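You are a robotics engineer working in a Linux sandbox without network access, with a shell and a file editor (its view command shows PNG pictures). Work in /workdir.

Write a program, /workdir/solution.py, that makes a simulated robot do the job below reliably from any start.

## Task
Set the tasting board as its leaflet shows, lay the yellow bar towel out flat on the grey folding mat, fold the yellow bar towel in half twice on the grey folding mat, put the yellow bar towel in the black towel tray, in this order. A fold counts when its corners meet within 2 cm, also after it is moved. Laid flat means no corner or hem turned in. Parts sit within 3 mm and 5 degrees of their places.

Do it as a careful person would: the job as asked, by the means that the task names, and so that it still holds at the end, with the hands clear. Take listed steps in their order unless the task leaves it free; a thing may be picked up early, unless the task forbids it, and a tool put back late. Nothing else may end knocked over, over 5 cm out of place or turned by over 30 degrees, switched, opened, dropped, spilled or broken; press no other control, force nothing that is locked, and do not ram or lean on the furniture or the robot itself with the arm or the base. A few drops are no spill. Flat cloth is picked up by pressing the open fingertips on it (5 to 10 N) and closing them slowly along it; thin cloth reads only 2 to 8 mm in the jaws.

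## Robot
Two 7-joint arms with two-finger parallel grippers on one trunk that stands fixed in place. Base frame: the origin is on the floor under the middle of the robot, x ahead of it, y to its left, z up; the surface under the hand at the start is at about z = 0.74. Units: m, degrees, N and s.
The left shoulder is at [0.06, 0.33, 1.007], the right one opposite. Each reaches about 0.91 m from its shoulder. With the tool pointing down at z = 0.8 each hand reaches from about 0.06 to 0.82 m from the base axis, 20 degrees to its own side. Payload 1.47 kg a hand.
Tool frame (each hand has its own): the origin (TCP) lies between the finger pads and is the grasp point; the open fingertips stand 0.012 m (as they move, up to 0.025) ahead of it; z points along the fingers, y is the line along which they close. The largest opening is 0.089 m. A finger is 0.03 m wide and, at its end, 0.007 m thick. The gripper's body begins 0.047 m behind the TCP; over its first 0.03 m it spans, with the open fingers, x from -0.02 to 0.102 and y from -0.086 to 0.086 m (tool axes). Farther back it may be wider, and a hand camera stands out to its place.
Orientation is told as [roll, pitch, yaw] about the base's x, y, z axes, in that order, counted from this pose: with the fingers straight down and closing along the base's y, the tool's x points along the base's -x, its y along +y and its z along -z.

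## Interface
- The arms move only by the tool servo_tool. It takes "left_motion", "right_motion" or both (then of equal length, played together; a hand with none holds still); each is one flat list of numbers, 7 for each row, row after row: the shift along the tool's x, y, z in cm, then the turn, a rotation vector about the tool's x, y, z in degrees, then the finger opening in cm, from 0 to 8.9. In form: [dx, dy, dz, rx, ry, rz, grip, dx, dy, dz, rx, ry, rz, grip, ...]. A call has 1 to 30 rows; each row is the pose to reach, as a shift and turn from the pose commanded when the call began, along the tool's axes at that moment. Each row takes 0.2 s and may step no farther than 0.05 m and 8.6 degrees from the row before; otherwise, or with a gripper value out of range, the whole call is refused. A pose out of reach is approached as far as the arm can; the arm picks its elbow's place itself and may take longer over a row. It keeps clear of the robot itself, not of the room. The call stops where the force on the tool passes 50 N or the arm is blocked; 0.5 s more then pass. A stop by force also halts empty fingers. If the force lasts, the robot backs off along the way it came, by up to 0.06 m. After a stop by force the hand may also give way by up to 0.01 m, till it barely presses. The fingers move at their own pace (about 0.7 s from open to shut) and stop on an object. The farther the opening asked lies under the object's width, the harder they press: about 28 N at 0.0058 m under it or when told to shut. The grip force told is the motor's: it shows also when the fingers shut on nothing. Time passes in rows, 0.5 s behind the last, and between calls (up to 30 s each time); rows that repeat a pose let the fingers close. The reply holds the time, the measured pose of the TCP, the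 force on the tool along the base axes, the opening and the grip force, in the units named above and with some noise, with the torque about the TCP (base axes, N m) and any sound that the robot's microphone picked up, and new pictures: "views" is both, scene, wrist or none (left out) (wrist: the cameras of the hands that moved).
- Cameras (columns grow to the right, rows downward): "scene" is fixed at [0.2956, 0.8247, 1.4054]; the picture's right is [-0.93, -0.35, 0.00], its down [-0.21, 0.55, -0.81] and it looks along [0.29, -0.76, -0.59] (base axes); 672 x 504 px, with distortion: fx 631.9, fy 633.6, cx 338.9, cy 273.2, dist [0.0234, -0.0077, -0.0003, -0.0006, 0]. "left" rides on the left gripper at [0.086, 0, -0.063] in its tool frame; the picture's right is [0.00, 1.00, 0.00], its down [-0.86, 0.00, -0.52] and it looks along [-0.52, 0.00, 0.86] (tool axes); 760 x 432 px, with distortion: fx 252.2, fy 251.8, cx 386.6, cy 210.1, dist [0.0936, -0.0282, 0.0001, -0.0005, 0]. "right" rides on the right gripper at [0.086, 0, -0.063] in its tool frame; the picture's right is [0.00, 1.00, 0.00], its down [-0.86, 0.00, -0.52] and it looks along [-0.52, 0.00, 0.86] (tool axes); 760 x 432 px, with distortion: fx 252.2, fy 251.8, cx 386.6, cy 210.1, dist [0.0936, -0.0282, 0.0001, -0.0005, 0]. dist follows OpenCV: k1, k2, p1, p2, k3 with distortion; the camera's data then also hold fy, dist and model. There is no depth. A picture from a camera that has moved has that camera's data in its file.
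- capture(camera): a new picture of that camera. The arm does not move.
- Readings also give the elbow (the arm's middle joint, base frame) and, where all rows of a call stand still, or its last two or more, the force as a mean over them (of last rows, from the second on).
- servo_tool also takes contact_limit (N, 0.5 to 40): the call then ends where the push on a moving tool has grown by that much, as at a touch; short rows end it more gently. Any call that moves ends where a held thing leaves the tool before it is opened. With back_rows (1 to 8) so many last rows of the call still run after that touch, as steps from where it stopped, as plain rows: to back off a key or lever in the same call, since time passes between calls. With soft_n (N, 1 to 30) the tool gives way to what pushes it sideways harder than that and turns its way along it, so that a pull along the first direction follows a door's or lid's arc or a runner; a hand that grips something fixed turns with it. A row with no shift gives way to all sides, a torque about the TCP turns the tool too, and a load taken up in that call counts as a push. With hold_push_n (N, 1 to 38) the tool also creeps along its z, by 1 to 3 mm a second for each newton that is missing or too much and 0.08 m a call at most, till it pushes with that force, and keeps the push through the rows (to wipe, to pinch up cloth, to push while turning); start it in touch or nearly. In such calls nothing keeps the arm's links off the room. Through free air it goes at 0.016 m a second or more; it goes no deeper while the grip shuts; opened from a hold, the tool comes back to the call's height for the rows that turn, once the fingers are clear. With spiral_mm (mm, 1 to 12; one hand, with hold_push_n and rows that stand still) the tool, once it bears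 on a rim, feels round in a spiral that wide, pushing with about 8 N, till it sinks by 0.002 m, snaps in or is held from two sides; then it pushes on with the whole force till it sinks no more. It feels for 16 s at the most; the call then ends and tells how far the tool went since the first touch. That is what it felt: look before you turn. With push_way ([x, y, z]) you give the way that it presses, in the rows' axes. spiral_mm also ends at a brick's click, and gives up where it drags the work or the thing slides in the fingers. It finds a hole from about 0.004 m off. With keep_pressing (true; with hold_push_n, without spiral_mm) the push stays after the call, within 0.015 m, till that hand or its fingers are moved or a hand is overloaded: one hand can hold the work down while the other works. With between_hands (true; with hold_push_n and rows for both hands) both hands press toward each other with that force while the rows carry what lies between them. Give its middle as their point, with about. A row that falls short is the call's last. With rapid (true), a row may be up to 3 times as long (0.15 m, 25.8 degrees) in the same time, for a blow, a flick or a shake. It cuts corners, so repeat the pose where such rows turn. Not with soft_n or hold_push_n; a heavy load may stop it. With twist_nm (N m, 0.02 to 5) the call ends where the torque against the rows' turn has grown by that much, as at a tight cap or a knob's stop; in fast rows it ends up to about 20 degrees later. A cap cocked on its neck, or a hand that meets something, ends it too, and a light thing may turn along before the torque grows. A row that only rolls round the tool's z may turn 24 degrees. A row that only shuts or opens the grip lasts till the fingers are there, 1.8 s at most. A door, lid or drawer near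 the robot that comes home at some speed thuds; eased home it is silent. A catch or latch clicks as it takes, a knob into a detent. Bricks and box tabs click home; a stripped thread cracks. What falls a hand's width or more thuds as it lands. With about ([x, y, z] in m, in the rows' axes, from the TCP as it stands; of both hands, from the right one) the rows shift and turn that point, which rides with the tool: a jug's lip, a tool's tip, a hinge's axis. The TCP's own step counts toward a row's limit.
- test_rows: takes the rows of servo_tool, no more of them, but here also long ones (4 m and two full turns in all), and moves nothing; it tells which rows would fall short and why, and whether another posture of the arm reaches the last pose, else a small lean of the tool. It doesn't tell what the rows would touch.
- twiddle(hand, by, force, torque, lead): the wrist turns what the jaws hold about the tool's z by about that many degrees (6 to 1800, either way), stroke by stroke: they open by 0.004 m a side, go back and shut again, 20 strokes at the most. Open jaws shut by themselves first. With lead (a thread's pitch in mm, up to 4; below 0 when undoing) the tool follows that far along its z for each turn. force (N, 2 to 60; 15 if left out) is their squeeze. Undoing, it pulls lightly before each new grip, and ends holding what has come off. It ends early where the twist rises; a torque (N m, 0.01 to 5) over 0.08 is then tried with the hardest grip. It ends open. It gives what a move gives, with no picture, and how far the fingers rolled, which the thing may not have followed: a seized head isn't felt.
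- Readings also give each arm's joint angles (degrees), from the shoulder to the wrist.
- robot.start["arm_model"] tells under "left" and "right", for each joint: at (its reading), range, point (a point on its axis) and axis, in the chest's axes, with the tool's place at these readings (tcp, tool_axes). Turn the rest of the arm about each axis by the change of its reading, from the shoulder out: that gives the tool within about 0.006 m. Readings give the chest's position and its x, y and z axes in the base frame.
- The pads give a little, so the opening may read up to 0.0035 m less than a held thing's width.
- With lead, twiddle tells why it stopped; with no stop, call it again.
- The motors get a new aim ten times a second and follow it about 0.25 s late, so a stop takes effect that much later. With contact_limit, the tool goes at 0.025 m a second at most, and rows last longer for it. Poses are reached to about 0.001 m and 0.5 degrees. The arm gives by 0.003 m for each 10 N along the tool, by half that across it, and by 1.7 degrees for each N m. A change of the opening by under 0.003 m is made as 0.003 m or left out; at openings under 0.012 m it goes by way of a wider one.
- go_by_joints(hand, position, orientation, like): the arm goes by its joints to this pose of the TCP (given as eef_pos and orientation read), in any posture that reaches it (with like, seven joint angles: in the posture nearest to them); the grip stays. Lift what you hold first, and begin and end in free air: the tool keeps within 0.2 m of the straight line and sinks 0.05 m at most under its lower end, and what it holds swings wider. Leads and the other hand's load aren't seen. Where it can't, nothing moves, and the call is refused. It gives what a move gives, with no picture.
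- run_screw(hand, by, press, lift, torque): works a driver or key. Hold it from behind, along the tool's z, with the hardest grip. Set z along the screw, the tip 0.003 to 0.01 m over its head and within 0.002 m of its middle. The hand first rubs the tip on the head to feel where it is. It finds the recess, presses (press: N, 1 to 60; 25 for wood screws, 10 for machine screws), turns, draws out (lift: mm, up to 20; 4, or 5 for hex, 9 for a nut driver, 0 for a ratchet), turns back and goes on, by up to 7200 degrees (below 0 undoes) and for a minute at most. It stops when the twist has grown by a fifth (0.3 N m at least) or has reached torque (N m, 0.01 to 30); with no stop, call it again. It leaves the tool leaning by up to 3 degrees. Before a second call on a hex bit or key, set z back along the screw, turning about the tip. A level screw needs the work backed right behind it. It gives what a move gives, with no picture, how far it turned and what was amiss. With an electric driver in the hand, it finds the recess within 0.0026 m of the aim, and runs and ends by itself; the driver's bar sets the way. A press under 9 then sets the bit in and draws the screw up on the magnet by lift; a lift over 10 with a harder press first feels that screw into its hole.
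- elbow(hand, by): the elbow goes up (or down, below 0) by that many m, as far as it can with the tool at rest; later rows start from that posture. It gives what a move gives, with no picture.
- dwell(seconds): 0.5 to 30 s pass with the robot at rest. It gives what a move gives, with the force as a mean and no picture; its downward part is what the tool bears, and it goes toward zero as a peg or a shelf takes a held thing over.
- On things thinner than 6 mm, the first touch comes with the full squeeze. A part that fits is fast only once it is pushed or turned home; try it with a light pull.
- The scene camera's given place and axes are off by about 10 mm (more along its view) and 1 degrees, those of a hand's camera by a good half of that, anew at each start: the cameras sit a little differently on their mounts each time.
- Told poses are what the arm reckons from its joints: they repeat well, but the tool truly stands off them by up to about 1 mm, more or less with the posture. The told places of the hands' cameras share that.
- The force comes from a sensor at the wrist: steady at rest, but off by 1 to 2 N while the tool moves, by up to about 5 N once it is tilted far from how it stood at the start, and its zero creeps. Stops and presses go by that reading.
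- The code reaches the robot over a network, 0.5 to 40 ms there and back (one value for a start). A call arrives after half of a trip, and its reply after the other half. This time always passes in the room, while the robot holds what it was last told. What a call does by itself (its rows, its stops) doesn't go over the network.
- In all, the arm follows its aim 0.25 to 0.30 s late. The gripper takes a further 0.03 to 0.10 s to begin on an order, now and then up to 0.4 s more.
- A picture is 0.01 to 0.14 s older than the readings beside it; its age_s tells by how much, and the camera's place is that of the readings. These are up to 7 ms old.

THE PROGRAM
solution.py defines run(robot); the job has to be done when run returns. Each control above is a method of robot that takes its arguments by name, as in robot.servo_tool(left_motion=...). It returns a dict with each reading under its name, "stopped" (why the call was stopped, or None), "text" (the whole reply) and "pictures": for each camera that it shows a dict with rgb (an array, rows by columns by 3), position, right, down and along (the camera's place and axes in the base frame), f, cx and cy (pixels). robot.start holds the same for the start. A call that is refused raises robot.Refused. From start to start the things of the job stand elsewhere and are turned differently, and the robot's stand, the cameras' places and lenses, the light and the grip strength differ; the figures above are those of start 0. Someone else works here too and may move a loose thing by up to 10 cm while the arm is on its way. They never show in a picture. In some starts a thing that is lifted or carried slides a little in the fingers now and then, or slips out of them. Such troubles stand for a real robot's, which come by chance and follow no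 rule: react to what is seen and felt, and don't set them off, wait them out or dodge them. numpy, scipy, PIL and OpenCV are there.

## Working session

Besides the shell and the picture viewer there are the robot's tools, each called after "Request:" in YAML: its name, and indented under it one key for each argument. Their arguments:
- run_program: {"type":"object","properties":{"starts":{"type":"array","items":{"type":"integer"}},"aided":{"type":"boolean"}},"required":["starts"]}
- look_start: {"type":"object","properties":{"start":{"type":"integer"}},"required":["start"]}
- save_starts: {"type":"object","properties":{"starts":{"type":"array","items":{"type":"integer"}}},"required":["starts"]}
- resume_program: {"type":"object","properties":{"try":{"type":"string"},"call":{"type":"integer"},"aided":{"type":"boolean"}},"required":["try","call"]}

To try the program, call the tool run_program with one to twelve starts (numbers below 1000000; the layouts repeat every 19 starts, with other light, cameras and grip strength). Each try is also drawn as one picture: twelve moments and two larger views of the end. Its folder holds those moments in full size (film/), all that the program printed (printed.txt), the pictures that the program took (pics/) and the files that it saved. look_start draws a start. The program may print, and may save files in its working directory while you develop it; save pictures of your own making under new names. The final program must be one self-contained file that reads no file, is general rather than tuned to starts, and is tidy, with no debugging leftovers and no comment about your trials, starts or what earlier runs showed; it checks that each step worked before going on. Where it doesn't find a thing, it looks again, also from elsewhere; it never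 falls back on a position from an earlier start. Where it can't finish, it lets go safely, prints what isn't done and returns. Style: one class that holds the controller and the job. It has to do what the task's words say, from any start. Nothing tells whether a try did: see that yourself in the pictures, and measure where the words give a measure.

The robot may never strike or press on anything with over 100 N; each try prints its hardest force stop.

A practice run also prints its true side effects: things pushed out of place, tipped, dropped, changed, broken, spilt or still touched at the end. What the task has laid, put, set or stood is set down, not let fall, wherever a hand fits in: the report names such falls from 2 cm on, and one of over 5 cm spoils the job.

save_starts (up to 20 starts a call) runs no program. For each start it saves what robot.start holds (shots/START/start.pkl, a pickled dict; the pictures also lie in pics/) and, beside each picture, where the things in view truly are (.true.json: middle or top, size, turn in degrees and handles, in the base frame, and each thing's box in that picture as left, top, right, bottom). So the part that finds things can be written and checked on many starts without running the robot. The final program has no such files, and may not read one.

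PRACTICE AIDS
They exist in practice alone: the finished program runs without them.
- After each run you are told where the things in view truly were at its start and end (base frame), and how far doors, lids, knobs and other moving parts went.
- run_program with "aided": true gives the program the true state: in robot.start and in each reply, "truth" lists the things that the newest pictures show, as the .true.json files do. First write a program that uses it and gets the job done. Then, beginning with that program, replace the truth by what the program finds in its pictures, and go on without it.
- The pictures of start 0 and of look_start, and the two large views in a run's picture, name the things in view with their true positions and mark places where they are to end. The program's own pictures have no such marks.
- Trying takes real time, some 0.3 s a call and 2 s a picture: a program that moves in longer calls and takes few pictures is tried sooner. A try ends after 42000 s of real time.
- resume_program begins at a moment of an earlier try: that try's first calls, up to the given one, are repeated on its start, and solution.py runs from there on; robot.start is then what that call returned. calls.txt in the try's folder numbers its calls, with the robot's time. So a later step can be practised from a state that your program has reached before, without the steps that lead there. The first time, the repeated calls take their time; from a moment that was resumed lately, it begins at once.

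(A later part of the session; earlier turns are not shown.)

View /workdir/tmp/m0.png

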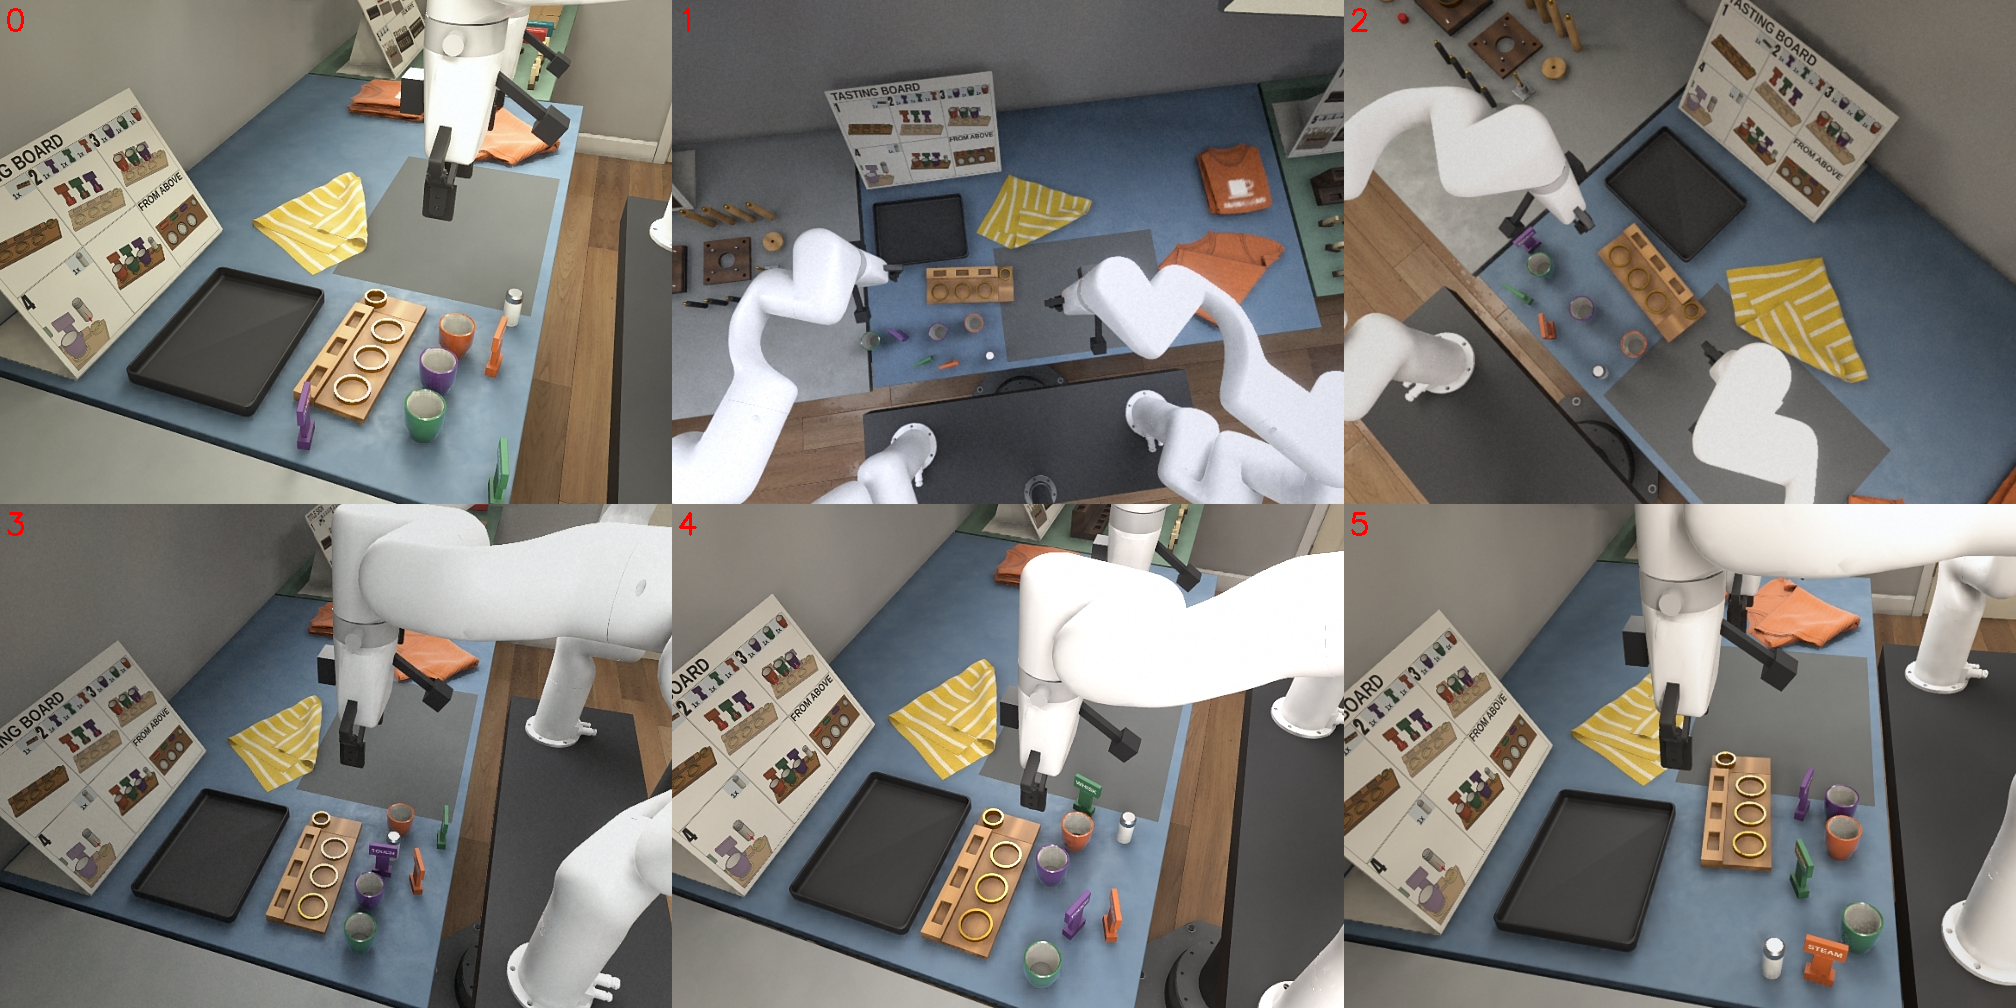

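View /workdir/tmp/m1.png

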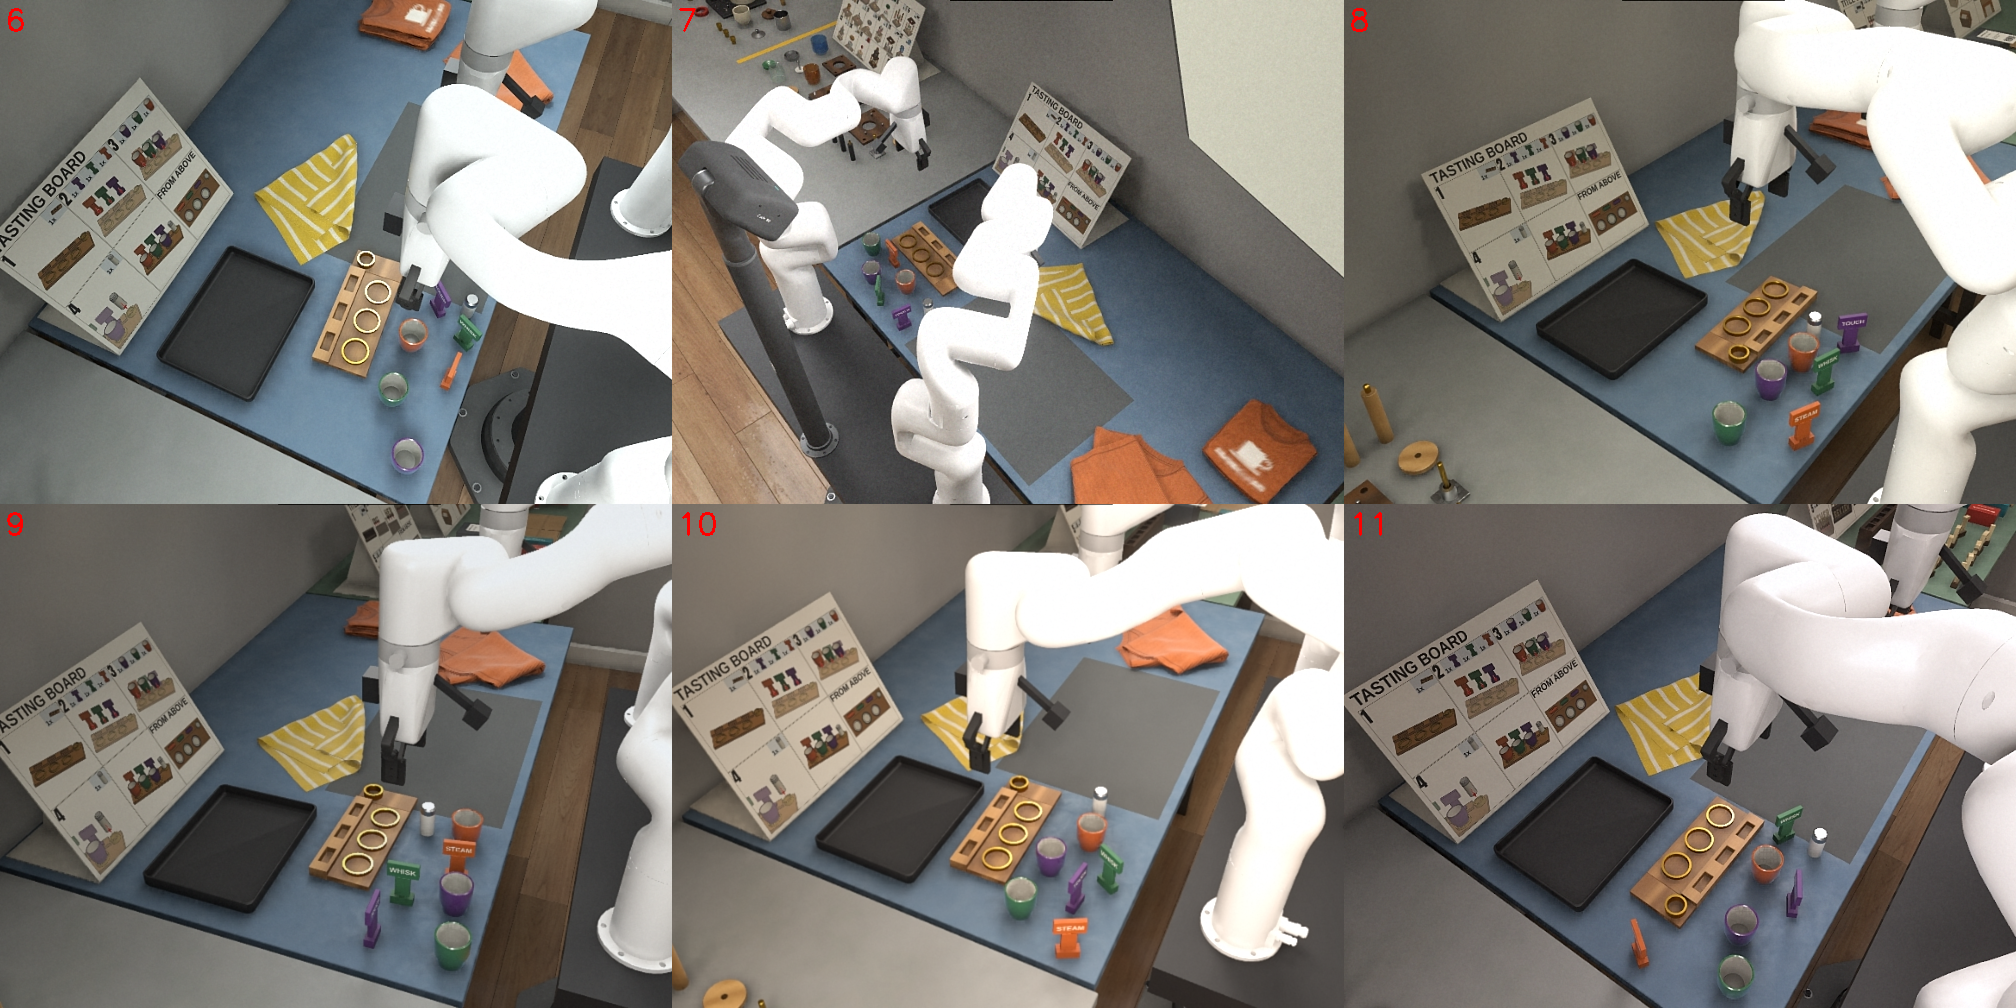

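View /workdir/tmp/m2.png

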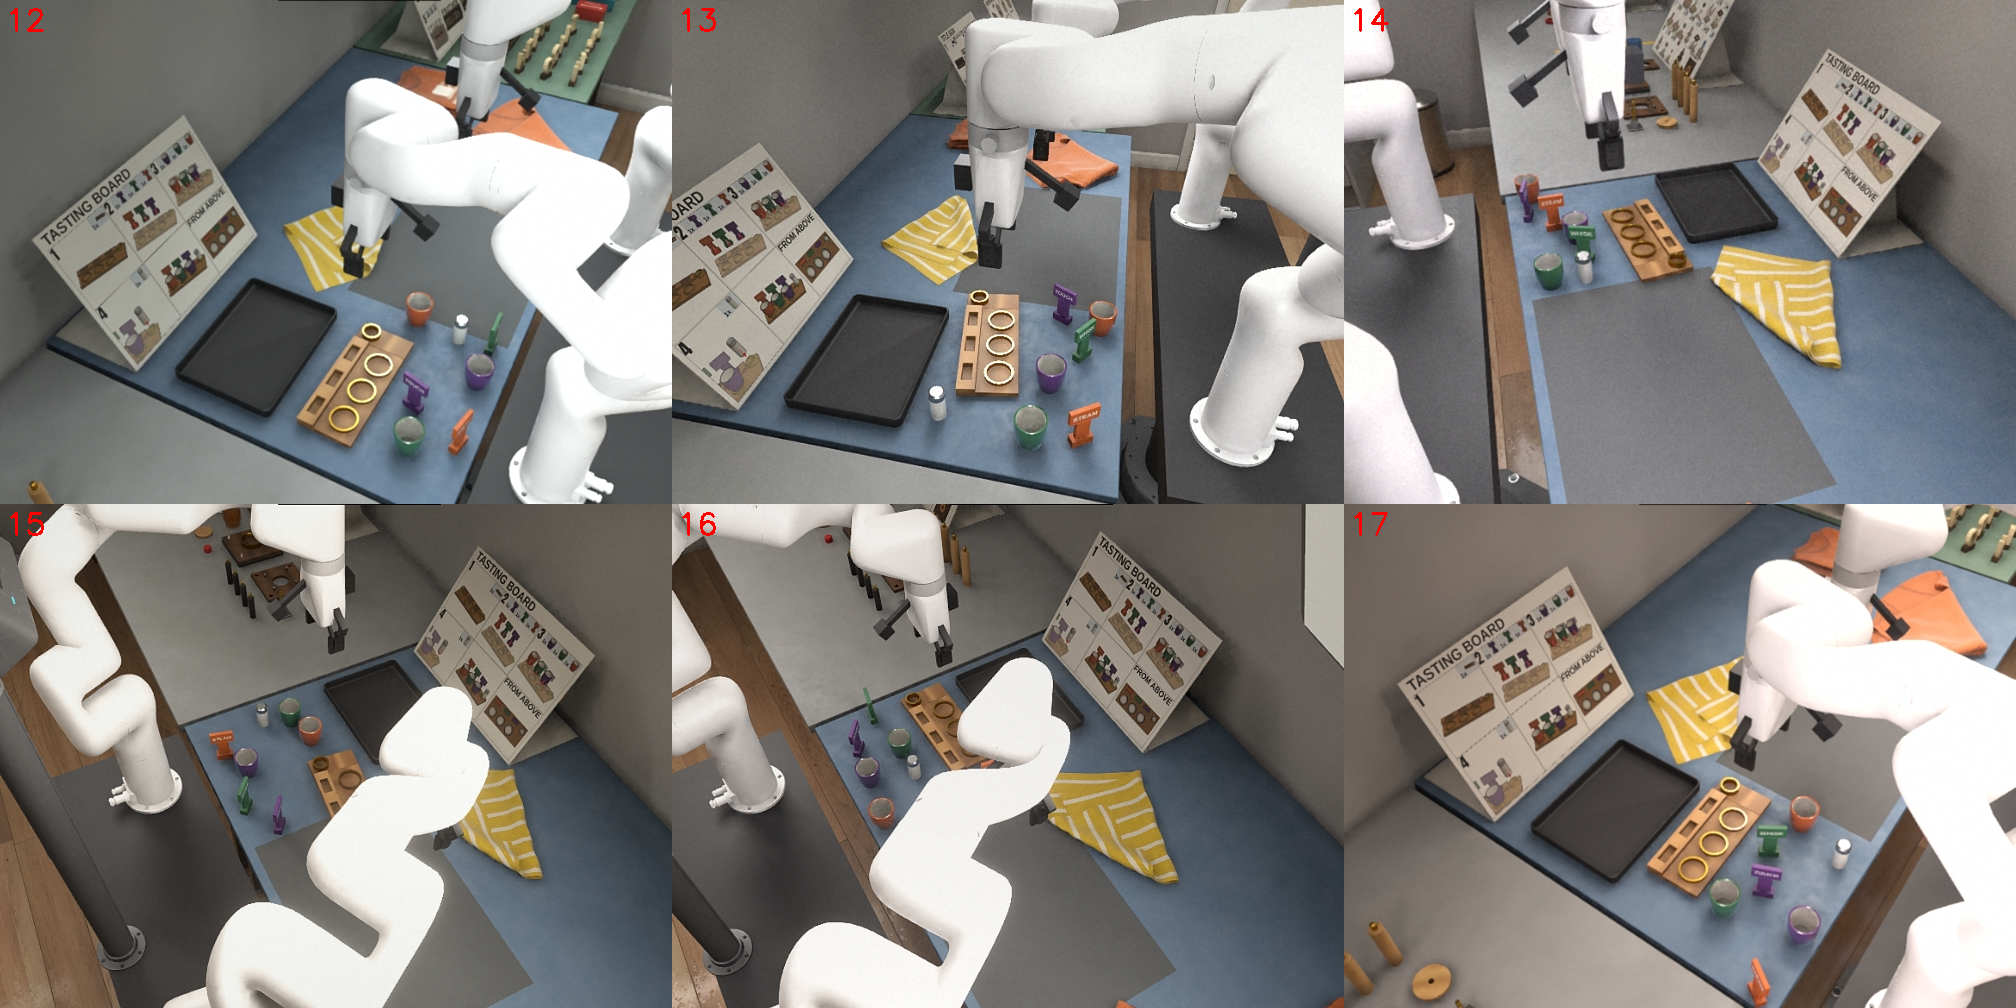

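```bash
cd /workdir; cat > tmp/tab.py <<'E'
import json,pickle,numpy as np
rows={}
for i in range(19):
    T={}
    for c in ['scene','left','right']:
        for t in json.load(open(f'shots/{i}/pics/000_{c}.true.json'))['things']: T[t['name']]=t
    for n,t in T.items(): rows.setdefault(n,[]).append((i,t))
for n,r in rows.items():
    print(n, r[0][1].get('size'))
    for i,t in r:
        if 'towel'==n[-5:]: print('  ',i,t['centre'],t['own_corners'],t['top_z'],t['lies_open'])
        else: print('  ',i,t.get('centre',t.get('top')),t.get('yaw'),t.get('size') if t.get('size')!=r[0][1].get('size') else '',end=';')
    print()
for i in range(19):
    s=pickle.load(open(f'shots/{i}/start.pkl','rb'))
    print(i,s['left_eef_pos'],s['left_orientation'],s['right_eef_pos'],s['right_orientation'],s['chest position'],[ (p['rgb'].shape[:2],p['f']) for p in s['pictures'].values()], s['pictures']['scene']['position'])
E
python3 tmp/tab.py
```

```text
tasting board [0.255, 0.105, 0.024]
   0 [0.52, 0.165, 0.752] -94.0 ;   1 [0.486, 0.126, 0.752] -95.0 ;   2 [0.488, 0.146, 0.752] -96.0 ;   3 [0.471, 0.235, 0.752] -89.0 ;   4 [0.545, 0.254, 0.752] -91.0 ;   5 [0.421, 0.145, 0.752] -84.0 ;   6 [0.515, 0.138, 0.752] -86.0 ;   7 [0.421, 0.279, 0.752] -91.0 ;   8 [0.465, 0.11, 0.752] 91.0 ;   9 [0.518, 0.248, 0.752] -92.0 ;   10 [0.486, 0.293, 0.752] -89.0 ;   11 [0.471, 0.188, 0.752] 88.0 ;   12 [0.417, 0.297, 0.752] -92.0 ;   13 [0.476, 0.223, 0.752] -80.0 ;   14 [0.489, 0.162, 0.752] -85.0 ;   15 [0.427, 0.114, 0.752] 83.0 ;   16 [0.489, 0.273, 0.752] 92.0 ;   17 [0.494, 0.201, 0.752] -89.0 ;   18 [0.48, 0.327, 0.752] -89.0 ;
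orange tasting cup [0.052, 0.051, 0.052]
   0 [0.397, 0.114, 0.766] 87.0 ;   1 [0.372, 0.125, 0.766] 72.0 ;   2 [0.368, 0.069, 0.766] -131.0 ;   3 [0.348, 0.096, 0.766] -114.0 ;   4 [0.428, 0.137, 0.766] 104.0 ;   5 [0.258, 0.206, 0.766] 91.0 ;   6 [0.405, 0.16, 0.766] 90.0 ;   7 [0.309, 0.239, 0.766] 108.0 ;   8 [0.345, 0.154, 0.766] 91.0 ;   9 [0.353, 0.201, 0.766] -138.0 ;   10 [0.341, 0.262, 0.766] 4.0 ;   11 [0.364, 0.15, 0.766] 101.0 ;   12 [0.38, 0.105, 0.766] 64.0 ;   13 [0.277, 0.144, 0.766] -23.0 ;   14 [0.283, 0.397, 0.766] -84.0 ;   15 [0.428, 0.308, 0.766] -7.0 ;   16 [0.264, 0.115, 0.766] -138.0 ;   17 [0.373, 0.084, 0.766] 74.0 ;   18 [0.321, 0.278, 0.766] 113.0 ;
orange name sign [0.05, 0.016, 0.08]
   0 [0.336, 0.132, 0.78] -95.0 ;   1 [0.267, 0.203, 0.78] -82.0 ;   2 [0.263, 0.222, 0.78] -123.0 ;   3 [0.29, 0.218, 0.78] -66.0 ;   4 [0.337, 0.277, 0.78] -70.0 ;   5 [0.282, 0.427, 0.78] -8.0 ;   6 [0.317, 0.201, 0.78] 88.0 ;   7 [0.333, 0.335, 0.78] -93.0 ;   8 [0.254, 0.303, 0.78] 66.0 ;   9 [0.346, 0.299, 0.78] -169.0 ;   10 [0.287, 0.498, 0.78] -151.0 ;   11 [0.449, 0.388, 0.78] -35.0 ;   12 [0.212, 0.338, 0.78] 77.0 ;   13 [0.293, 0.399, 0.78] -146.0 ;   14 [0.321, 0.263, 0.78] 1.0 ;   15 [0.234, 0.349, 0.78] -15.0 ;   16 [0.507, 0.086, 0.78] 172.0 ;   17 [0.268, 0.414, 0.78] 145.0 ;   18 [0.318, 0.172, 0.78] 100.0 ;
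green tasting cup [0.052, 0.051, 0.052]
   0 [0.402, 0.278, 0.766] 32.0 ;   1 [0.36, 0.414, 0.766] -180.0 ;   2 [0.342, 0.333, 0.766] 78.0 ;   3 [0.356, 0.356, 0.766] -153.0 ;   4 [0.415, 0.376, 0.766] -69.0 ;   5 [0.235, 0.364, 0.766] -144.0 ;   6 [0.399, 0.271, 0.766] 36.0 ;   7 [0.313, 0.411, 0.766] 69.0 ;   8 [0.35, 0.36, 0.766] 62.0 ;   9 [0.313, 0.466, 0.766] -25.0 ;   10 [0.387, 0.455, 0.766] 87.0 ;   11 [0.309, 0.344, 0.766] -4.0 ;   12 [0.287, 0.378, 0.766] 44.0 ;   13 [0.369, 0.413, 0.766] 51.0 ;   14 [0.29, 0.081, 0.766] 174.0 ;   15 [0.41, 0.382, 0.766] -86.0 ;   16 [0.373, 0.264, 0.766] 33.0 ;   17 [0.394, 0.315, 0.766] 169.0 ;   18 [0.348, 0.492, 0.766] 31.0 ;
green name sign [0.05, 0.016, 0.08]
   0 [0.297, 0.345, 0.78] 101.0 ;   1 [0.285, 0.272, 0.78] -74.0 ;   2 [0.269, 0.316, 0.78] -75.0 ;   3 [0.263, 0.101, 0.78] -81.0 ;   4 [0.43, 0.064, 0.78] -18.0 ;   5 [0.314, 0.289, 0.78] 112.0 ;   6 [0.315, 0.119, 0.78] -28.0 ;   7 [0.232, 0.25, 0.78] 50.0 ;   8 [0.287, 0.183, 0.78] -108.0 ;   9 [0.413, 0.378, 0.78] 6.0 ;   10 [0.279, 0.342, 0.78] -30.0 ;   11 [0.372, 0.064, 0.78] 63.0 ;   12 [0.229, 0.111, 0.78] 90.0 ;   13 [0.306, 0.223, 0.78] 56.0 ;   14 [0.362, 0.133, 0.78] 158.0 ;   15 [0.223, 0.194, 0.78] -130.0 ;   16 [0.357, 0.387, 0.78] -99.0 ;   17 [0.389, 0.175, 0.78] 34.0 ;   18 [0.394, 0.157, 0.78] -171.0 ;
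purple tasting cup [0.052, 0.051, 0.052]
   0 [0.405, 0.195, 0.766] 90.0 ;   1 [0.36, 0.227, 0.766] 176.0 ;   2 [0.342, 0.199, 0.766] -59.0 ;   3 [0.363, 0.274, 0.766] 71.0 ;   4 [0.448, 0.215, 0.766] 86.0 ;   5 [0.261, 0.136, 0.766] 3.0 ;   6 [0.337, 0.366, 0.766] 32.0 ;   7 [0.257, 0.324, 0.766] 100.0 ;   8 [0.352, 0.242, 0.766] 69.0 ;   9 [0.333, 0.363, 0.766] 90.0 ;   10 [0.381, 0.348, 0.766] 175.0 ;   11 [0.343, 0.27, 0.766] 88.0 ;   12 [0.227, 0.197, 0.766] 23.0 ;   13 [0.354, 0.3, 0.766] 95.0 ;   14 [0.359, 0.21, 0.766] 85.0 ;   15 [0.265, 0.286, 0.766] 77.0 ;   16 [0.281, 0.226, 0.766] -60.0 ;   17 [0.263, 0.284, 0.766] -74.0 ;   18 [0.337, 0.372, 0.766] 72.0 ;
purple name sign [0.05, 0.016, 0.08]
   0 [0.54, 0.342, 0.78] 102.0 ;   1 [0.366, 0.337, 0.78] 46.0 ;   2 [0.36, 0.393, 0.78] 179.0 ;   3 [0.356, 0.208, 0.78] -173.0 ;   4 [0.389, 0.293, 0.78] 67.0 ;   5 [0.318, 0.133, 0.78] -104.0 ;   6 [0.382, 0.072, 0.78] 135.0 ;   7 [0.232, 0.141, 0.78] 171.0 ;   8 [0.3, 0.071, 0.78] -131.0 ;   9 [0.431, 0.468, 0.78] -89.0 ;   10 [0.312, 0.405, 0.78] -96.0 ;   11 [0.296, 0.179, 0.78] 118.0 ;   12 [0.309, 0.3, 0.78] -16.0 ;   13 [0.352, 0.132, 0.78] -29.0 ;   14 [0.273, 0.32, 0.78] -104.0 ;   15 [0.267, 0.117, 0.78] 54.0 ;   16 [0.292, 0.314, 0.78] -128.0 ;   17 [0.354, 0.251, 0.78] 23.0 ;   18 [0.261, 0.387, 0.78] -74.0 ;
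cocoa shaker [0.026, 0.026, 0.058]
   0 [0.329, 0.018, 0.769] 163.0 ;   1 [0.277, 0.091, 0.769] 9.0 ;   2 [0.28, 0.079, 0.769] 144.0 ;   3 [0.347, 0.162, 0.769] -97.0 ;   4 [0.351, 0.099, 0.769] -8.0 ;   5 [0.342, 0.428, 0.769] -96.0 ;   6 [0.328, 0.055, 0.769] 174.0 ;   7 [0.306, 0.132, 0.769] -51.0 ;   8 [0.363, 0.087, 0.769] 92.0 ;   9 [0.423, 0.198, 0.769] 157.0 ;   10 [0.356, 0.18, 0.769] -150.0 ;   11 [0.313, 0.058, 0.769] -15.0 ;   12 [0.291, 0.116, 0.769] -162.0 ;   13 [0.522, 0.398, 0.769] -54.0 ;   14 [0.353, 0.076, 0.769] -56.0 ;   15 [0.35, 0.406, 0.769] -18.0 ;   16 [0.372, 0.192, 0.769] 0.0 ;   17 [0.277, 0.119, 0.769] 57.0 ;   18 [0.266, 0.212, 0.769] -77.0 ;
yellow bar towel None
   0 [0.714, -0.174, 0.745] [[0.669, 0.013, 0.741], [0.736, -0.127, 0.743], [0.731, -0.258, 0.744], [0.666, -0.054, 0.742]] 0.765 0.44
   1 [0.683, -0.099, 0.744] [[0.646, 0.089, 0.741], [0.708, -0.055, 0.743], [0.695, -0.186, 0.744], [0.64, 0.023, 0.742]] 0.765 0.44
   2 [0.654, -0.14, 0.744] [[0.624, 0.05, 0.741], [0.678, -0.093, 0.743], [0.664, -0.226, 0.744], [0.616, -0.016, 0.742]] 0.765 0.44
   3 [0.669, -0.117, 0.744] [[0.645, 0.074, 0.741], [0.698, -0.072, 0.743], [0.678, -0.202, 0.743], [0.635, 0.007, 0.742]] 0.764 0.43
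   4 [0.739, -0.107, 0.744] [[0.697, 0.081, 0.741], [0.761, -0.061, 0.743], [0.754, -0.193, 0.744], [0.694, 0.014, 0.742]] 0.765 0.44
   5 [0.634, -0.072, 0.744] [[0.592, 0.116, 0.741], [0.657, -0.024, 0.743], [0.652, -0.154, 0.743], [0.588, 0.049, 0.742]] 0.766 0.44
   6 [0.711, -0.095, 0.744] [[0.67, 0.093, 0.741], [0.736, -0.049, 0.743], [0.727, -0.177, 0.743], [0.666, 0.026, 0.742]] 0.766 0.44
   7 [0.601, -0.068, 0.744] [[0.566, 0.121, 0.741], [0.628, -0.02, 0.743], [0.617, -0.151, 0.744], [0.56, 0.055, 0.742]] 0.765 0.44
   8 [0.706, -0.099, 0.744] [[0.659, 0.087, 0.741], [0.73, -0.049, 0.743], [0.726, -0.18, 0.743], [0.657, 0.02, 0.742]] 0.765 0.44
   9 [0.701, -0.027, 0.744] [[0.671, 0.163, 0.741], [0.722, 0.019, 0.743], [0.711, -0.111, 0.744], [0.661, 0.096, 0.742]] 0.766 0.44
   10 [0.679, -0.006, 0.745] [[0.632, 0.179, 0.741], [0.7, 0.043, 0.743], [0.699, -0.086, 0.743], [0.629, 0.113, 0.742]] 0.765 0.43
   11 [0.706, -0.099, 0.744] [[0.659, 0.087, 0.741], [0.73, -0.049, 0.743], [0.726, -0.18, 0.743], [0.657, 0.02, 0.742]] 0.765 0.44
   12 [0.608, -0.062, 0.744] [[0.593, 0.13, 0.741], [0.637, -0.019, 0.743], [0.611, -0.149, 0.744], [0.579, 0.064, 0.742]] 0.765 0.44
   13 [0.67, -0.105, 0.744] [[0.625, 0.082, 0.741], [0.694, -0.058, 0.743], [0.687, -0.191, 0.743], [0.621, 0.015, 0.742]] 0.765 0.44
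   14 [0.676, -0.089, 0.744] [[0.638, 0.101, 0.741], [0.703, -0.044, 0.743], [0.692, -0.173, 0.743], [0.632, 0.033, 0.742]] 0.765 0.44
   15 [0.656, -0.049, 0.744] [[0.609, 0.137, 0.741], [0.68, 0.001, 0.743], [0.676, -0.13, 0.743], [0.607, 0.07, 0.742]] 0.765 0.44
   16 [0.667, -0.129, 0.744] [[0.613, 0.055, 0.741], [0.685, -0.08, 0.743], [0.687, -0.212, 0.743], [0.612, -0.012, 0.742]] 0.765 0.44
   17 [0.683, -0.092, 0.744] [[0.646, 0.096, 0.741], [0.71, -0.046, 0.743], [0.698, -0.177, 0.743], [0.64, 0.03, 0.742]] 0.765 0.43
   18 [0.675, -0.029, 0.744] [[0.636, 0.16, 0.741], [0.7, 0.02, 0.743], [0.691, -0.111, 0.743], [0.63, 0.093, 0.742]] 0.765 0.43

grey folding mat [0.49, 0.34]
   0 [0.47, -0.25, 0.74] 90.0 ;   1 [0.42, -0.2, 0.74] 90.0 ;   2 [0.42, -0.2, 0.74] 90.0 ;   3 [0.42, -0.2, 0.74] 90.0 ;   4 [0.47, -0.2, 0.74] 90.0 ;   5 [0.37, -0.15, 0.74] 90.0 ;   6 [0.47, -0.2, 0.74] 90.0 ;   7 [0.37, -0.15, 0.74] 90.0 ;   8 [0.42, -0.2, 0.74] 90.0 ;   9 [0.47, -0.1, 0.74] 90.0 ;   10 [0.42, -0.1, 0.74] 90.0 ;   11 [0.42, -0.2, 0.74] 90.0 ;   12 [0.37, -0.15, 0.74] 90.0 ;   13 [0.42, -0.15, 0.74] 90.0 ;   14 [0.42, -0.2, 0.74] 90.0 ;   15 [0.37, -0.15, 0.74] 90.0 ;   16 [0.42, -0.2, 0.74] 90.0 ;   17 [0.42, -0.2, 0.74] 90.0 ;   18 [0.42, -0.1, 0.74] 90.0 ;
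black towel tray inside [0.26, 0.19]
   0 [0.72, 0.205, 0.744] 90.0 ;   1 [0.67, 0.255, 0.744] 90.0 ;   2 [0.67, 0.255, 0.744] 90.0 ;   3 [0.67, 0.255, 0.744] 90.0 ;   4 [0.72, 0.255, 0.744] 90.0 ;   5 [0.62, 0.305, 0.744] 90.0 ;   6 [0.72, 0.255, 0.744] 90.0 ;   7 [0.62, 0.305, 0.744] 90.0 ;   8 [0.67, 0.255, 0.744] 90.0 ;   9 [0.72, 0.355, 0.744] 90.0 ;   10 [0.67, 0.355, 0.744] 90.0 ;   11 [0.67, 0.255, 0.744] 90.0 ;   12 [0.62, 0.305, 0.744] 90.0 ;   13 [0.67, 0.305, 0.744] 90.0 ;   14 [0.67, 0.255, 0.744] 90.0 ;   15 [0.62, 0.305, 0.744] 90.0 ;   16 [0.67, 0.255, 0.744] 90.0 ;   17 [0.67, 0.255, 0.744] 90.0 ;   18 [0.67, 0.355, 0.744] 90.0 ;
black towel tray [0.27, 0.2, 0.025]
   0 [0.72, 0.205, 0.752] -90.0 ;   1 [0.67, 0.255, 0.752] -90.0 ;   2 [0.67, 0.255, 0.752] -90.0 ;   3 [0.67, 0.255, 0.752] -90.0 ;   4 [0.72, 0.255, 0.752] -90.0 ;   5 [0.62, 0.305, 0.752] -90.0 ;   7 [0.62, 0.305, 0.752] -90.0 ;   8 [0.67, 0.255, 0.752] -90.0 ;   9 [0.72, 0.355, 0.752] -90.0 ;   10 [0.67, 0.355, 0.752] -90.0 ;   11 [0.67, 0.255, 0.752] -90.0 ;   12 [0.62, 0.305, 0.752] -90.0 ;   13 [0.67, 0.305, 0.752] -90.0 ;   14 [0.67, 0.255, 0.752] -90.0 ;   15 [0.62, 0.305, 0.752] -90.0 ;   16 [0.67, 0.255, 0.752] -90.0 ;   17 [0.67, 0.255, 0.752] -90.0 ;   18 [0.67, 0.355, 0.752] -90.0 ;
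valve rod [0.008, 0.008, 0.071]
   1 [0.6, 0.7, 0.781] -90.0 ;   7 [0.55, 0.75, 0.781] -90.0 ;
short post [0.016, 0.016, 0.078]
   7 [0.475, 0.775, 0.779] 90.0 ;
valve stand [0.04, 0.04, 0.026]
   7 [0.55, 0.75, 0.753] 90.0 ;
0 [0.4115, 0.2113, 1.0651] [-0.1, 0.1, 0.1] [0.4294, -0.1742, 1.0017] [-0.1, 0.0, 0.0] [0.0, -0.0002, 1.007] [((504, 672), 631.9), ((432, 760), 252.2), ((432, 760), 252.2)] [0.2956 0.8247 1.4054]
1 [0.4917, 0.3274, 1.0001] [0.1, 0.1, -0.1] [0.3705, -0.126, 1.0724] [0.0, 0.0, 0.1] [-0.0, -0.0001, 1.007] [((504, 672), 384.8), ((432, 760), 252.2), ((432, 760), 252.2)] [0.3121 0.0491 1.8757]
2 [0.4468, 0.2925, 1.0049] [0.0, 0.0, 0.0] [0.4432, -0.1349, 0.9857] [0.0, 0.0, -0.2] [-0.0001, -0.0001, 1.0071] [((504, 672), 546.5), ((432, 760), 252.2), ((432, 760), 252.2)] [ 0.3507 -0.1136  1.8989]
3 [0.3892, 0.2502, 1.0872] [0.0, 0.0, 0.1] [0.4271, -0.1787, 1.0376] [0.0, 0.0, 0.0] [0.0, -0.0001, 1.0069] [((504, 672), 505.8), ((432, 760), 252.2), ((432, 760), 252.2)] [0.2492 0.7676 1.5045]
4 [0.4684, 0.2251, 0.9883] [0.0, 0.0, 0.1] [0.4477, -0.1195, 1.0229] [0.1, -0.1, 0.1] [0.0001, -0.0001, 1.0069] [((504, 672), 557.1), ((432, 760), 252.2), ((432, 760), 252.2)] [0.3565 0.7029 1.5206]
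5 [0.4631, 0.3542, 1.0562] [0.0, 0.0, 0.1] [0.4572, -0.0731, 0.9843] [0.0, 0.0, -0.1] [-0.0001, 0.0, 1.0071] [((504, 672), 591.4), ((432, 760), 252.2), ((432, 760), 252.2)] [0.3521 0.8398 1.4327]
6 [0.4092, 0.2162, 1.0884] [-0.1, 0.0, 0.0] [0.4448, -0.1268, 1.0158] [0.0, 0.0, 0.0] [-0.0001, -0.0001, 1.0069] [((504, 672), 553.0), ((432, 760), 252.2), ((432, 760), 252.2)] [0.3565 0.586  1.7012]
7 [0.473, 0.4037, 1.015] [-0.1, 0.0, 0.1] [0.4615, -0.0382, 0.9977] [0.0, 0.0, 0.1] [0.0002, -0.0001, 1.007] [((504, 672), 717.1), ((432, 760), 252.2), ((432, 760), 252.2)] [-0.2596 -0.8447  2.2839]
8 [0.4063, 0.2215, 1.0811] [0.0, 0.0, 0.0] [0.4206, -0.1943, 1.0785] [0.0, -0.1, -0.1] [-0.0, 0.0, 1.0071] [((504, 672), 717.1), ((432, 760), 252.2), ((432, 760), 252.2)] [-0.0854  0.9861  1.6342]
9 [0.4178, 0.3826, 1.0169] [0.0, -0.1, 0.0] [0.3884, -0.0471, 1.0596] [0.0, 0.1, 0.0] [-0.0, 0.0001, 1.0069] [((504, 672), 717.1), ((432, 760), 252.2), ((432, 760), 252.2)] [0.1944 1.1795 1.5555]
10 [0.461, 0.3975, 1.0112] [0.0, 0.0, -0.1] [0.4628, -0.0062, 1.019] [0.0, 0.0, -0.1] [0.0001, -0.0001, 1.007] [((504, 672), 717.1), ((432, 760), 252.2), ((432, 760), 252.2)] [0.0894 1.1529 1.6597]
11 [0.4154, 0.2043, 1.0666] [0.0, 0.0, 0.0] [0.3615, -0.1509, 1.0857] [0.1, 0.0, 0.0] [-0.0002, -0.0001, 1.0068] [((504, 672), 554.3), ((432, 760), 252.2), ((432, 760), 252.2)] [0.2051 0.6393 1.5601]
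12 [0.4284, 0.2592, 1.0332] [-0.2, 0.1, 0.2] [0.3829, -0.0824, 1.0722] [-0.1, 0.0, -0.1] [-0.0, -0.0001, 1.007] [((504, 672), 717.1), ((432, 760), 252.2), ((432, 760), 252.2)] [0.1102 1.0058 1.7975]
13 [0.4478, 0.2912, 1.0225] [-0.1, -0.1, 0.0] [0.4421, -0.1354, 0.9829] [-0.1, 0.0, 0.2] [0.0003, -0.0001, 1.0069] [((504, 672), 505.8), ((432, 760), 252.2), ((432, 760), 252.2)] [0.3252 0.867  1.4187]
14 [0.402, 0.2296, 1.0629] [0.2, 0.0, 0.2] [0.3834, -0.0792, 1.0811] [0.0, 0.0, 0.0] [-0.0001, -0.0001, 1.0069] [((504, 672), 586.5), ((432, 760), 252.2), ((432, 760), 252.2)] [ 0.2526 -0.7956  1.4219]
15 [0.4499, 0.2646, 1.0848] [0.0, 0.0, 0.0] [0.4379, -0.151, 0.9985] [-0.1, 0.1, -0.1] [-0.0, -0.0, 1.0069] [((504, 672), 717.1), ((432, 760), 252.2), ((432, 760), 252.2)] [ 0.0064 -0.7055  1.9937]
16 [0.4806, 0.269, 1.0093] [0.1, 0.0, 0.0] [0.4369, -0.1518, 1.0427] [0.0, 0.1, 0.1] [0.0001, 0.0, 1.007] [((504, 672), 717.1), ((432, 760), 252.2), ((432, 760), 252.2)] [ 0.0942 -0.7112  1.9903]
17 [0.4152, 0.2053, 1.044] [0.1, 0.0, 0.1] [0.4461, -0.1225, 0.9836] [0.1, -0.1, 0.0] [0.0001, 0.0001, 1.0068] [((504, 672), 707.9), ((432, 760), 252.2), ((432, 760), 252.2)] [0.0976 0.8601 1.8003]
18 [0.4182, 0.3056, 1.0427] [0.0, 0.1, -0.1] [0.4551, -0.0836, 1.0045] [0.0, 0.0, 0.0] [0.0001, -0.0, 1.0068] [((504, 672), 536.0), ((432, 760), 252.2), ((432, 760), 252.2)] [0.253  0.8051 1.4837]
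```

```bash
cd /workdir; cat > tmp/leaf.py <<'E'
import pickle,cv2,numpy as np,sys
def S(i): return pickle.load(open(f'/workdir/shots/{i}/start.pkl','rb'))
ims=[]
for i,(x0,y0,x1,y1) in [(8,(60,80,330,330)),(12,(20,110,290,360)),(17,(40,60,310,310)),(1,(120,50,350,200))]:
    im=S(i)['pictures']['scene']['rgb'][y0:y1,x0:x1,::-1].copy()
    ims.append(cv2.resize(im,(900,800),interpolation=cv2.INTER_CUBIC))
cv2.imwrite('tmp/a.png',np.vstack([np.hstack(ims[:2]),np.hstack(ims[2:])]))
E
python3 tmp/leaf.py
```

```text
(no output)
```

View /workdir/tmp/a.png

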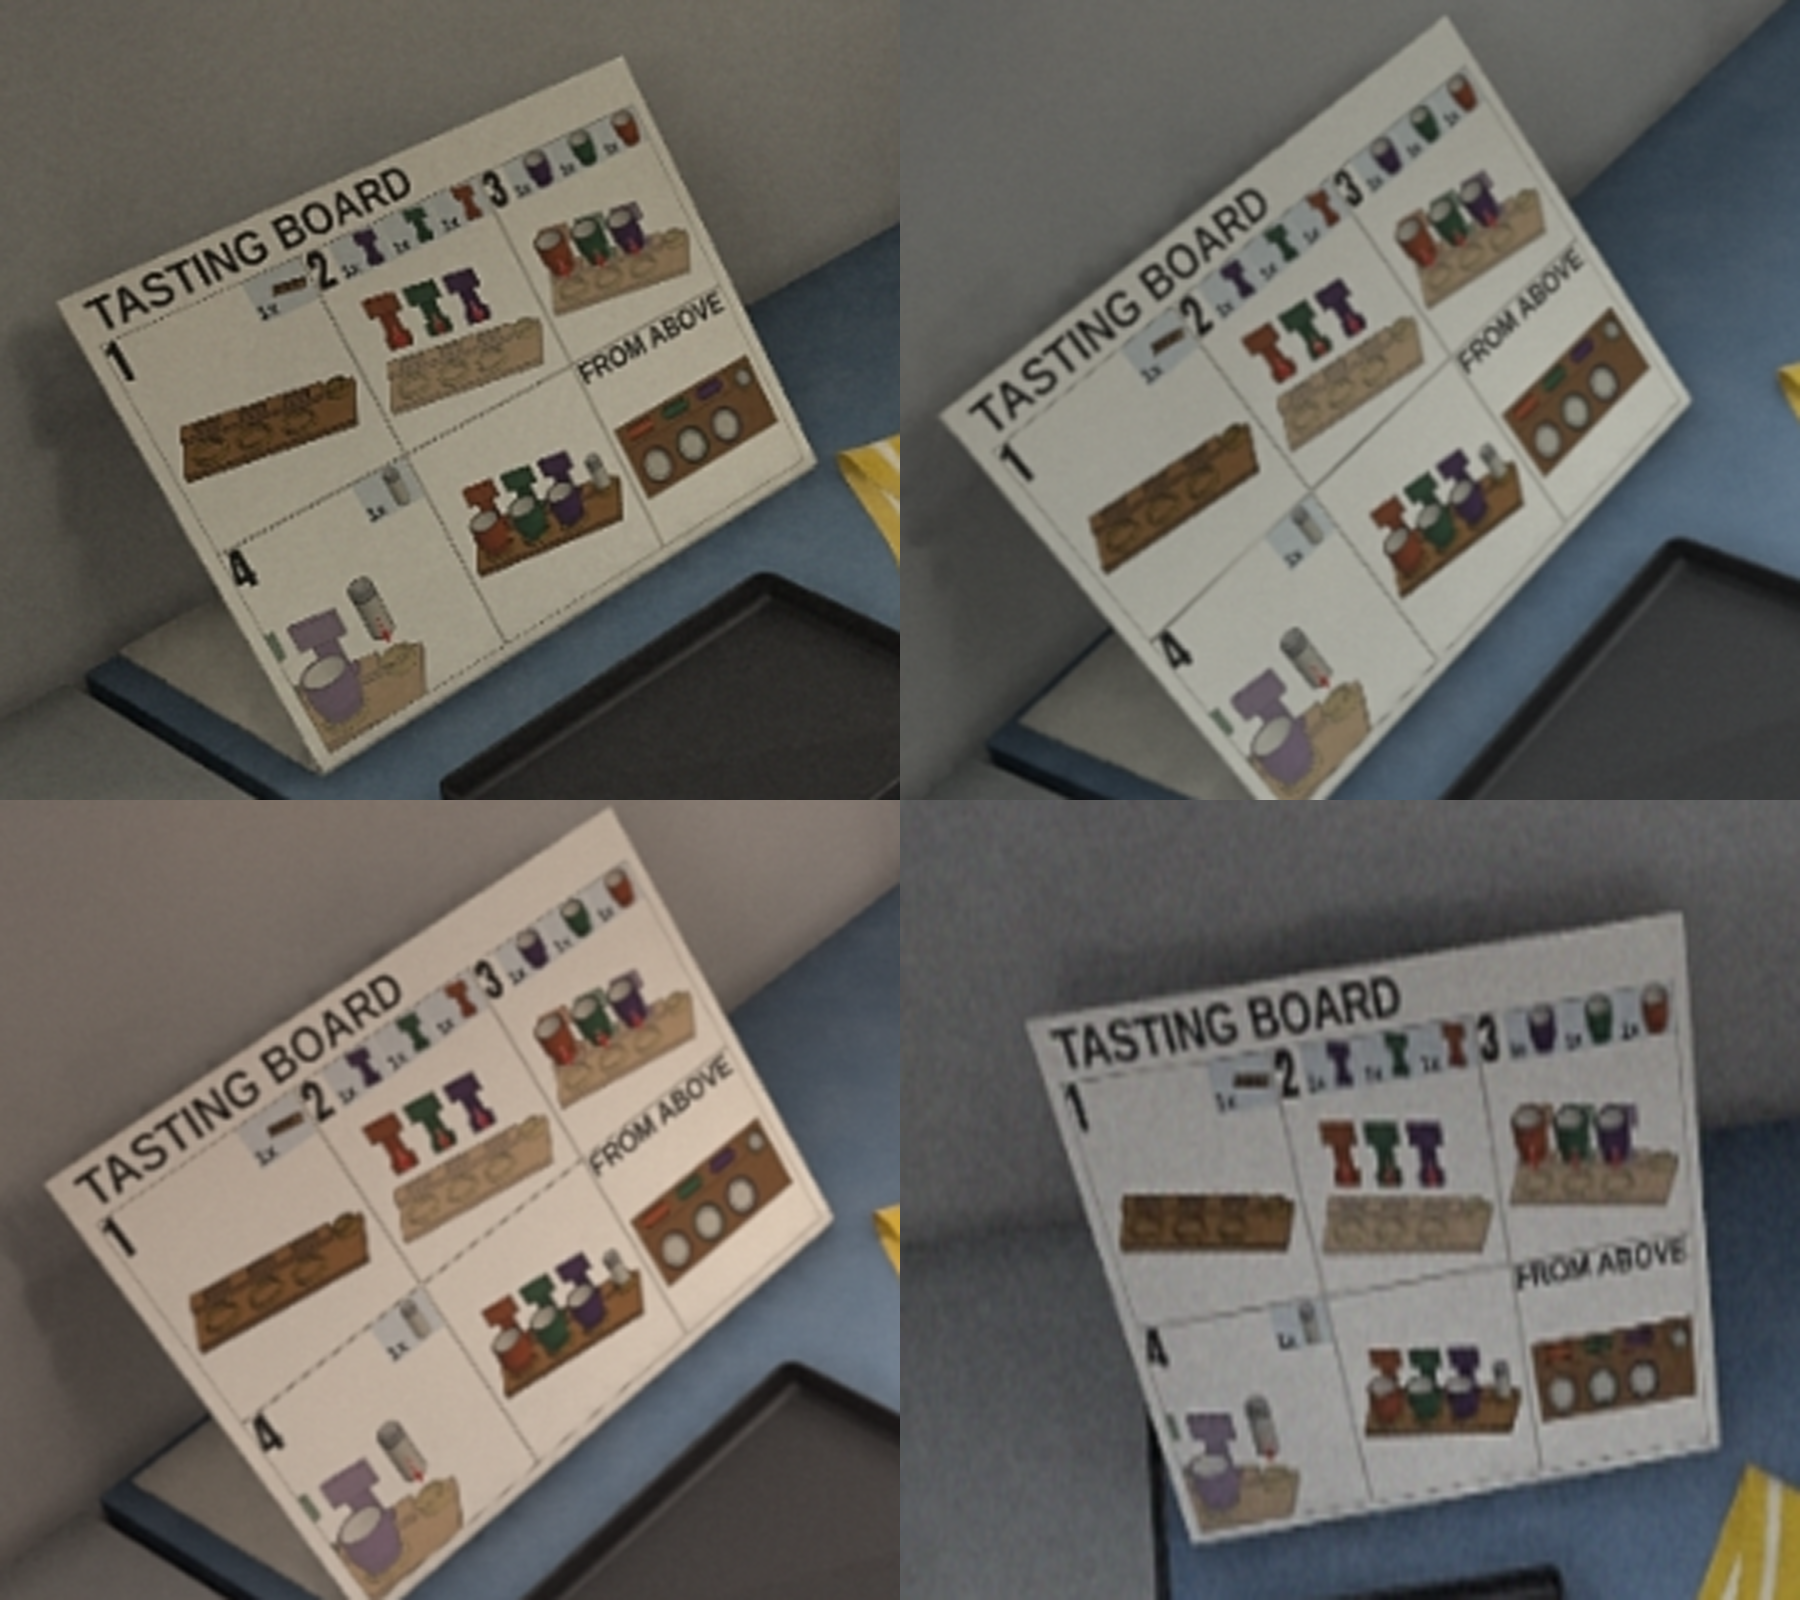

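```bash
cd /workdir; mkdir -p dev; cat > dev/base.py <<'E'
import numpy as np, pickle, time, os
from scipy.spatial.transform import Rotation as Rot
R0=np.diag([-1.,1.,-1.])
def ori(roll=0,pitch=0,yaw=0):
    return Rot.from_euler('xyz',[roll,pitch,yaw],degrees=True).as_matrix()@R0
def eul(R): return Rot.from_matrix(R@R0.T).as_euler('xyz',degrees=True)
class B:
    def __init__(s,robot):
        s.r=robot; s.last=robot.start; s.cmd={}; s.grip={}; s.n=0
        for h in('left','right'):
            s.cmd[h]=s.pose(h); s.grip[h]=8.9 if s.last[h+'_width']>0.085 else (0 if s.last[h+'_grasp_force']>5 else s.last[h+'_width']*100)
    def pose(s,h): return np.array(s.last[h+'_eef_pos']),ori(*s.last[h+'_orientation'])
    def path(s,h,pts,step=0.04,turn=7.5):
        p,R=s.cmd[h]; g=s.grip[h]; out=[]
        for q,Q,gg in pts:
            q=p if q is None else np.array(q,float); Q=R if Q is None else Q; gg=g if gg is None else gg
            rv=Rot.from_matrix(R.T@Q).as_rotvec()
            n=max(1,int(np.ceil(max(np.linalg.norm(q-p)/step,np.degrees(np.linalg.norm(rv))/turn))))
            for i in range(1,n+1): out.append((p+(q-p)*i/n,R@Rot.from_rotvec(rv*i/n).as_matrix(),gg))
            p,R,g=q,Q,gg
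        return out
    def rows(s,h,path):
        p,R=s.cmd[h]; o=[]
        for q,Q,g in path: o+=list(R.T@(q-p)*100)+list(np.degrees(Rot.from_matrix(R.T@Q).as_rotvec()))+[g]
        return [float(x) for x in o]
    def play(s,paths,**kw):
        n=max(len(p) for p in paths.values())
        paths={h:p+[p[-1]]*(n-len(p)) for h,p in paths.items()}
        for i in range(0,n,30):
            a={h+'_motion':s.rows(h,p[i:i+30]) for h,p in paths.items()}
            t=time.time()
            s.last=s.r.servo_tool(**a,**kw)
            for h,p in paths.items():
                q,Q,g=p[min(i+30,n)-1]; s.cmd[h]=(q,Q); s.grip[h]=g
            if s.last['stopped'] or 'hold_push_n' in kw:
                if s.last['stopped']: print('STOP',s.last['stopped'])
                for h in paths: s.cmd[h]=s.pose(h)
                if s.last['stopped']: break
        for h in paths:
            e=np.linalg.norm(s.pose(h)[0]-s.cmd[h][0])
            print(h,'t',s.last['time_s'],'pos',s.last[h+'_eef_pos'],s.last[h+'_orientation'],'err %.4f'%e,'F',s.last[h+'_force'],'w',s.last[h+'_width'],s.last[h+'_grasp_force'],'real %.1f'%(time.time()-t))
        return s.last
    def go(s,h,p=None,R=None,g=None,step=0.04,hold=0,**kw):
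        pa=s.path(h,[(p,R,g)],step); pa+=[pa[-1]]*hold
        return s.play({h:pa},**kw)
    def cap(s,c,name=None):
        r=s.r.capture(camera=c); pic=r['pictures'][c]
        d=dict(pic); d['reply']={k:v for k,v in r.items() if k not in('pictures',)}
        pickle.dump(d,open('cap_%03d_%s.pkl'%(s.n,name or c),'wb')); s.n+=1
        return r
E
cat > solution.py <<'E'
import sys; sys.path.insert(0,'/workdir/dev')
import os,time
from base import *
def run(robot):
    print(os.getcwd(), [a for a in dir(robot) if a[0]!='_'])
    b=B(robot)
    T={t['name']:t for t in robot.start['truth']['things']} if isinstance(robot.start['truth'],dict) else robot.start['truth']
    print(T)
    r=b.go('left',[0.47,0.165,0.88],ori(0,0,0)); print(r['text']); r=b.cap('left'); print(r['text']); print(r.keys())
    b.go('left',[0.50,0.165,0.88],ori(0,25,0)); b.cap('left')
    b.go('left',[0.33,0.165,0.90],ori(0,0,0)); b.cap('left')
    b.go('left',[0.52,0.20,0.90],ori(0,0,90)); b.cap('left')
    b.go('left',[0.72,0.20,0.92],ori(0,-30,0)); b.cap('left')
    b.go('left',[0.45,0.25,1.0],ori(0,0,0))
    b.go('right',[0.66,-0.13,0.90],ori(0,0,0)); b.cap('right')
    b.go('right',[0.66,-0.13,0.90],ori(0,20,0)); b.cap('right')
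    b.go('right',[0.60,-0.13,0.85],ori(0,0,0)); b.cap('right')
    b.cap('scene')
E
```

```text
(no output)
```

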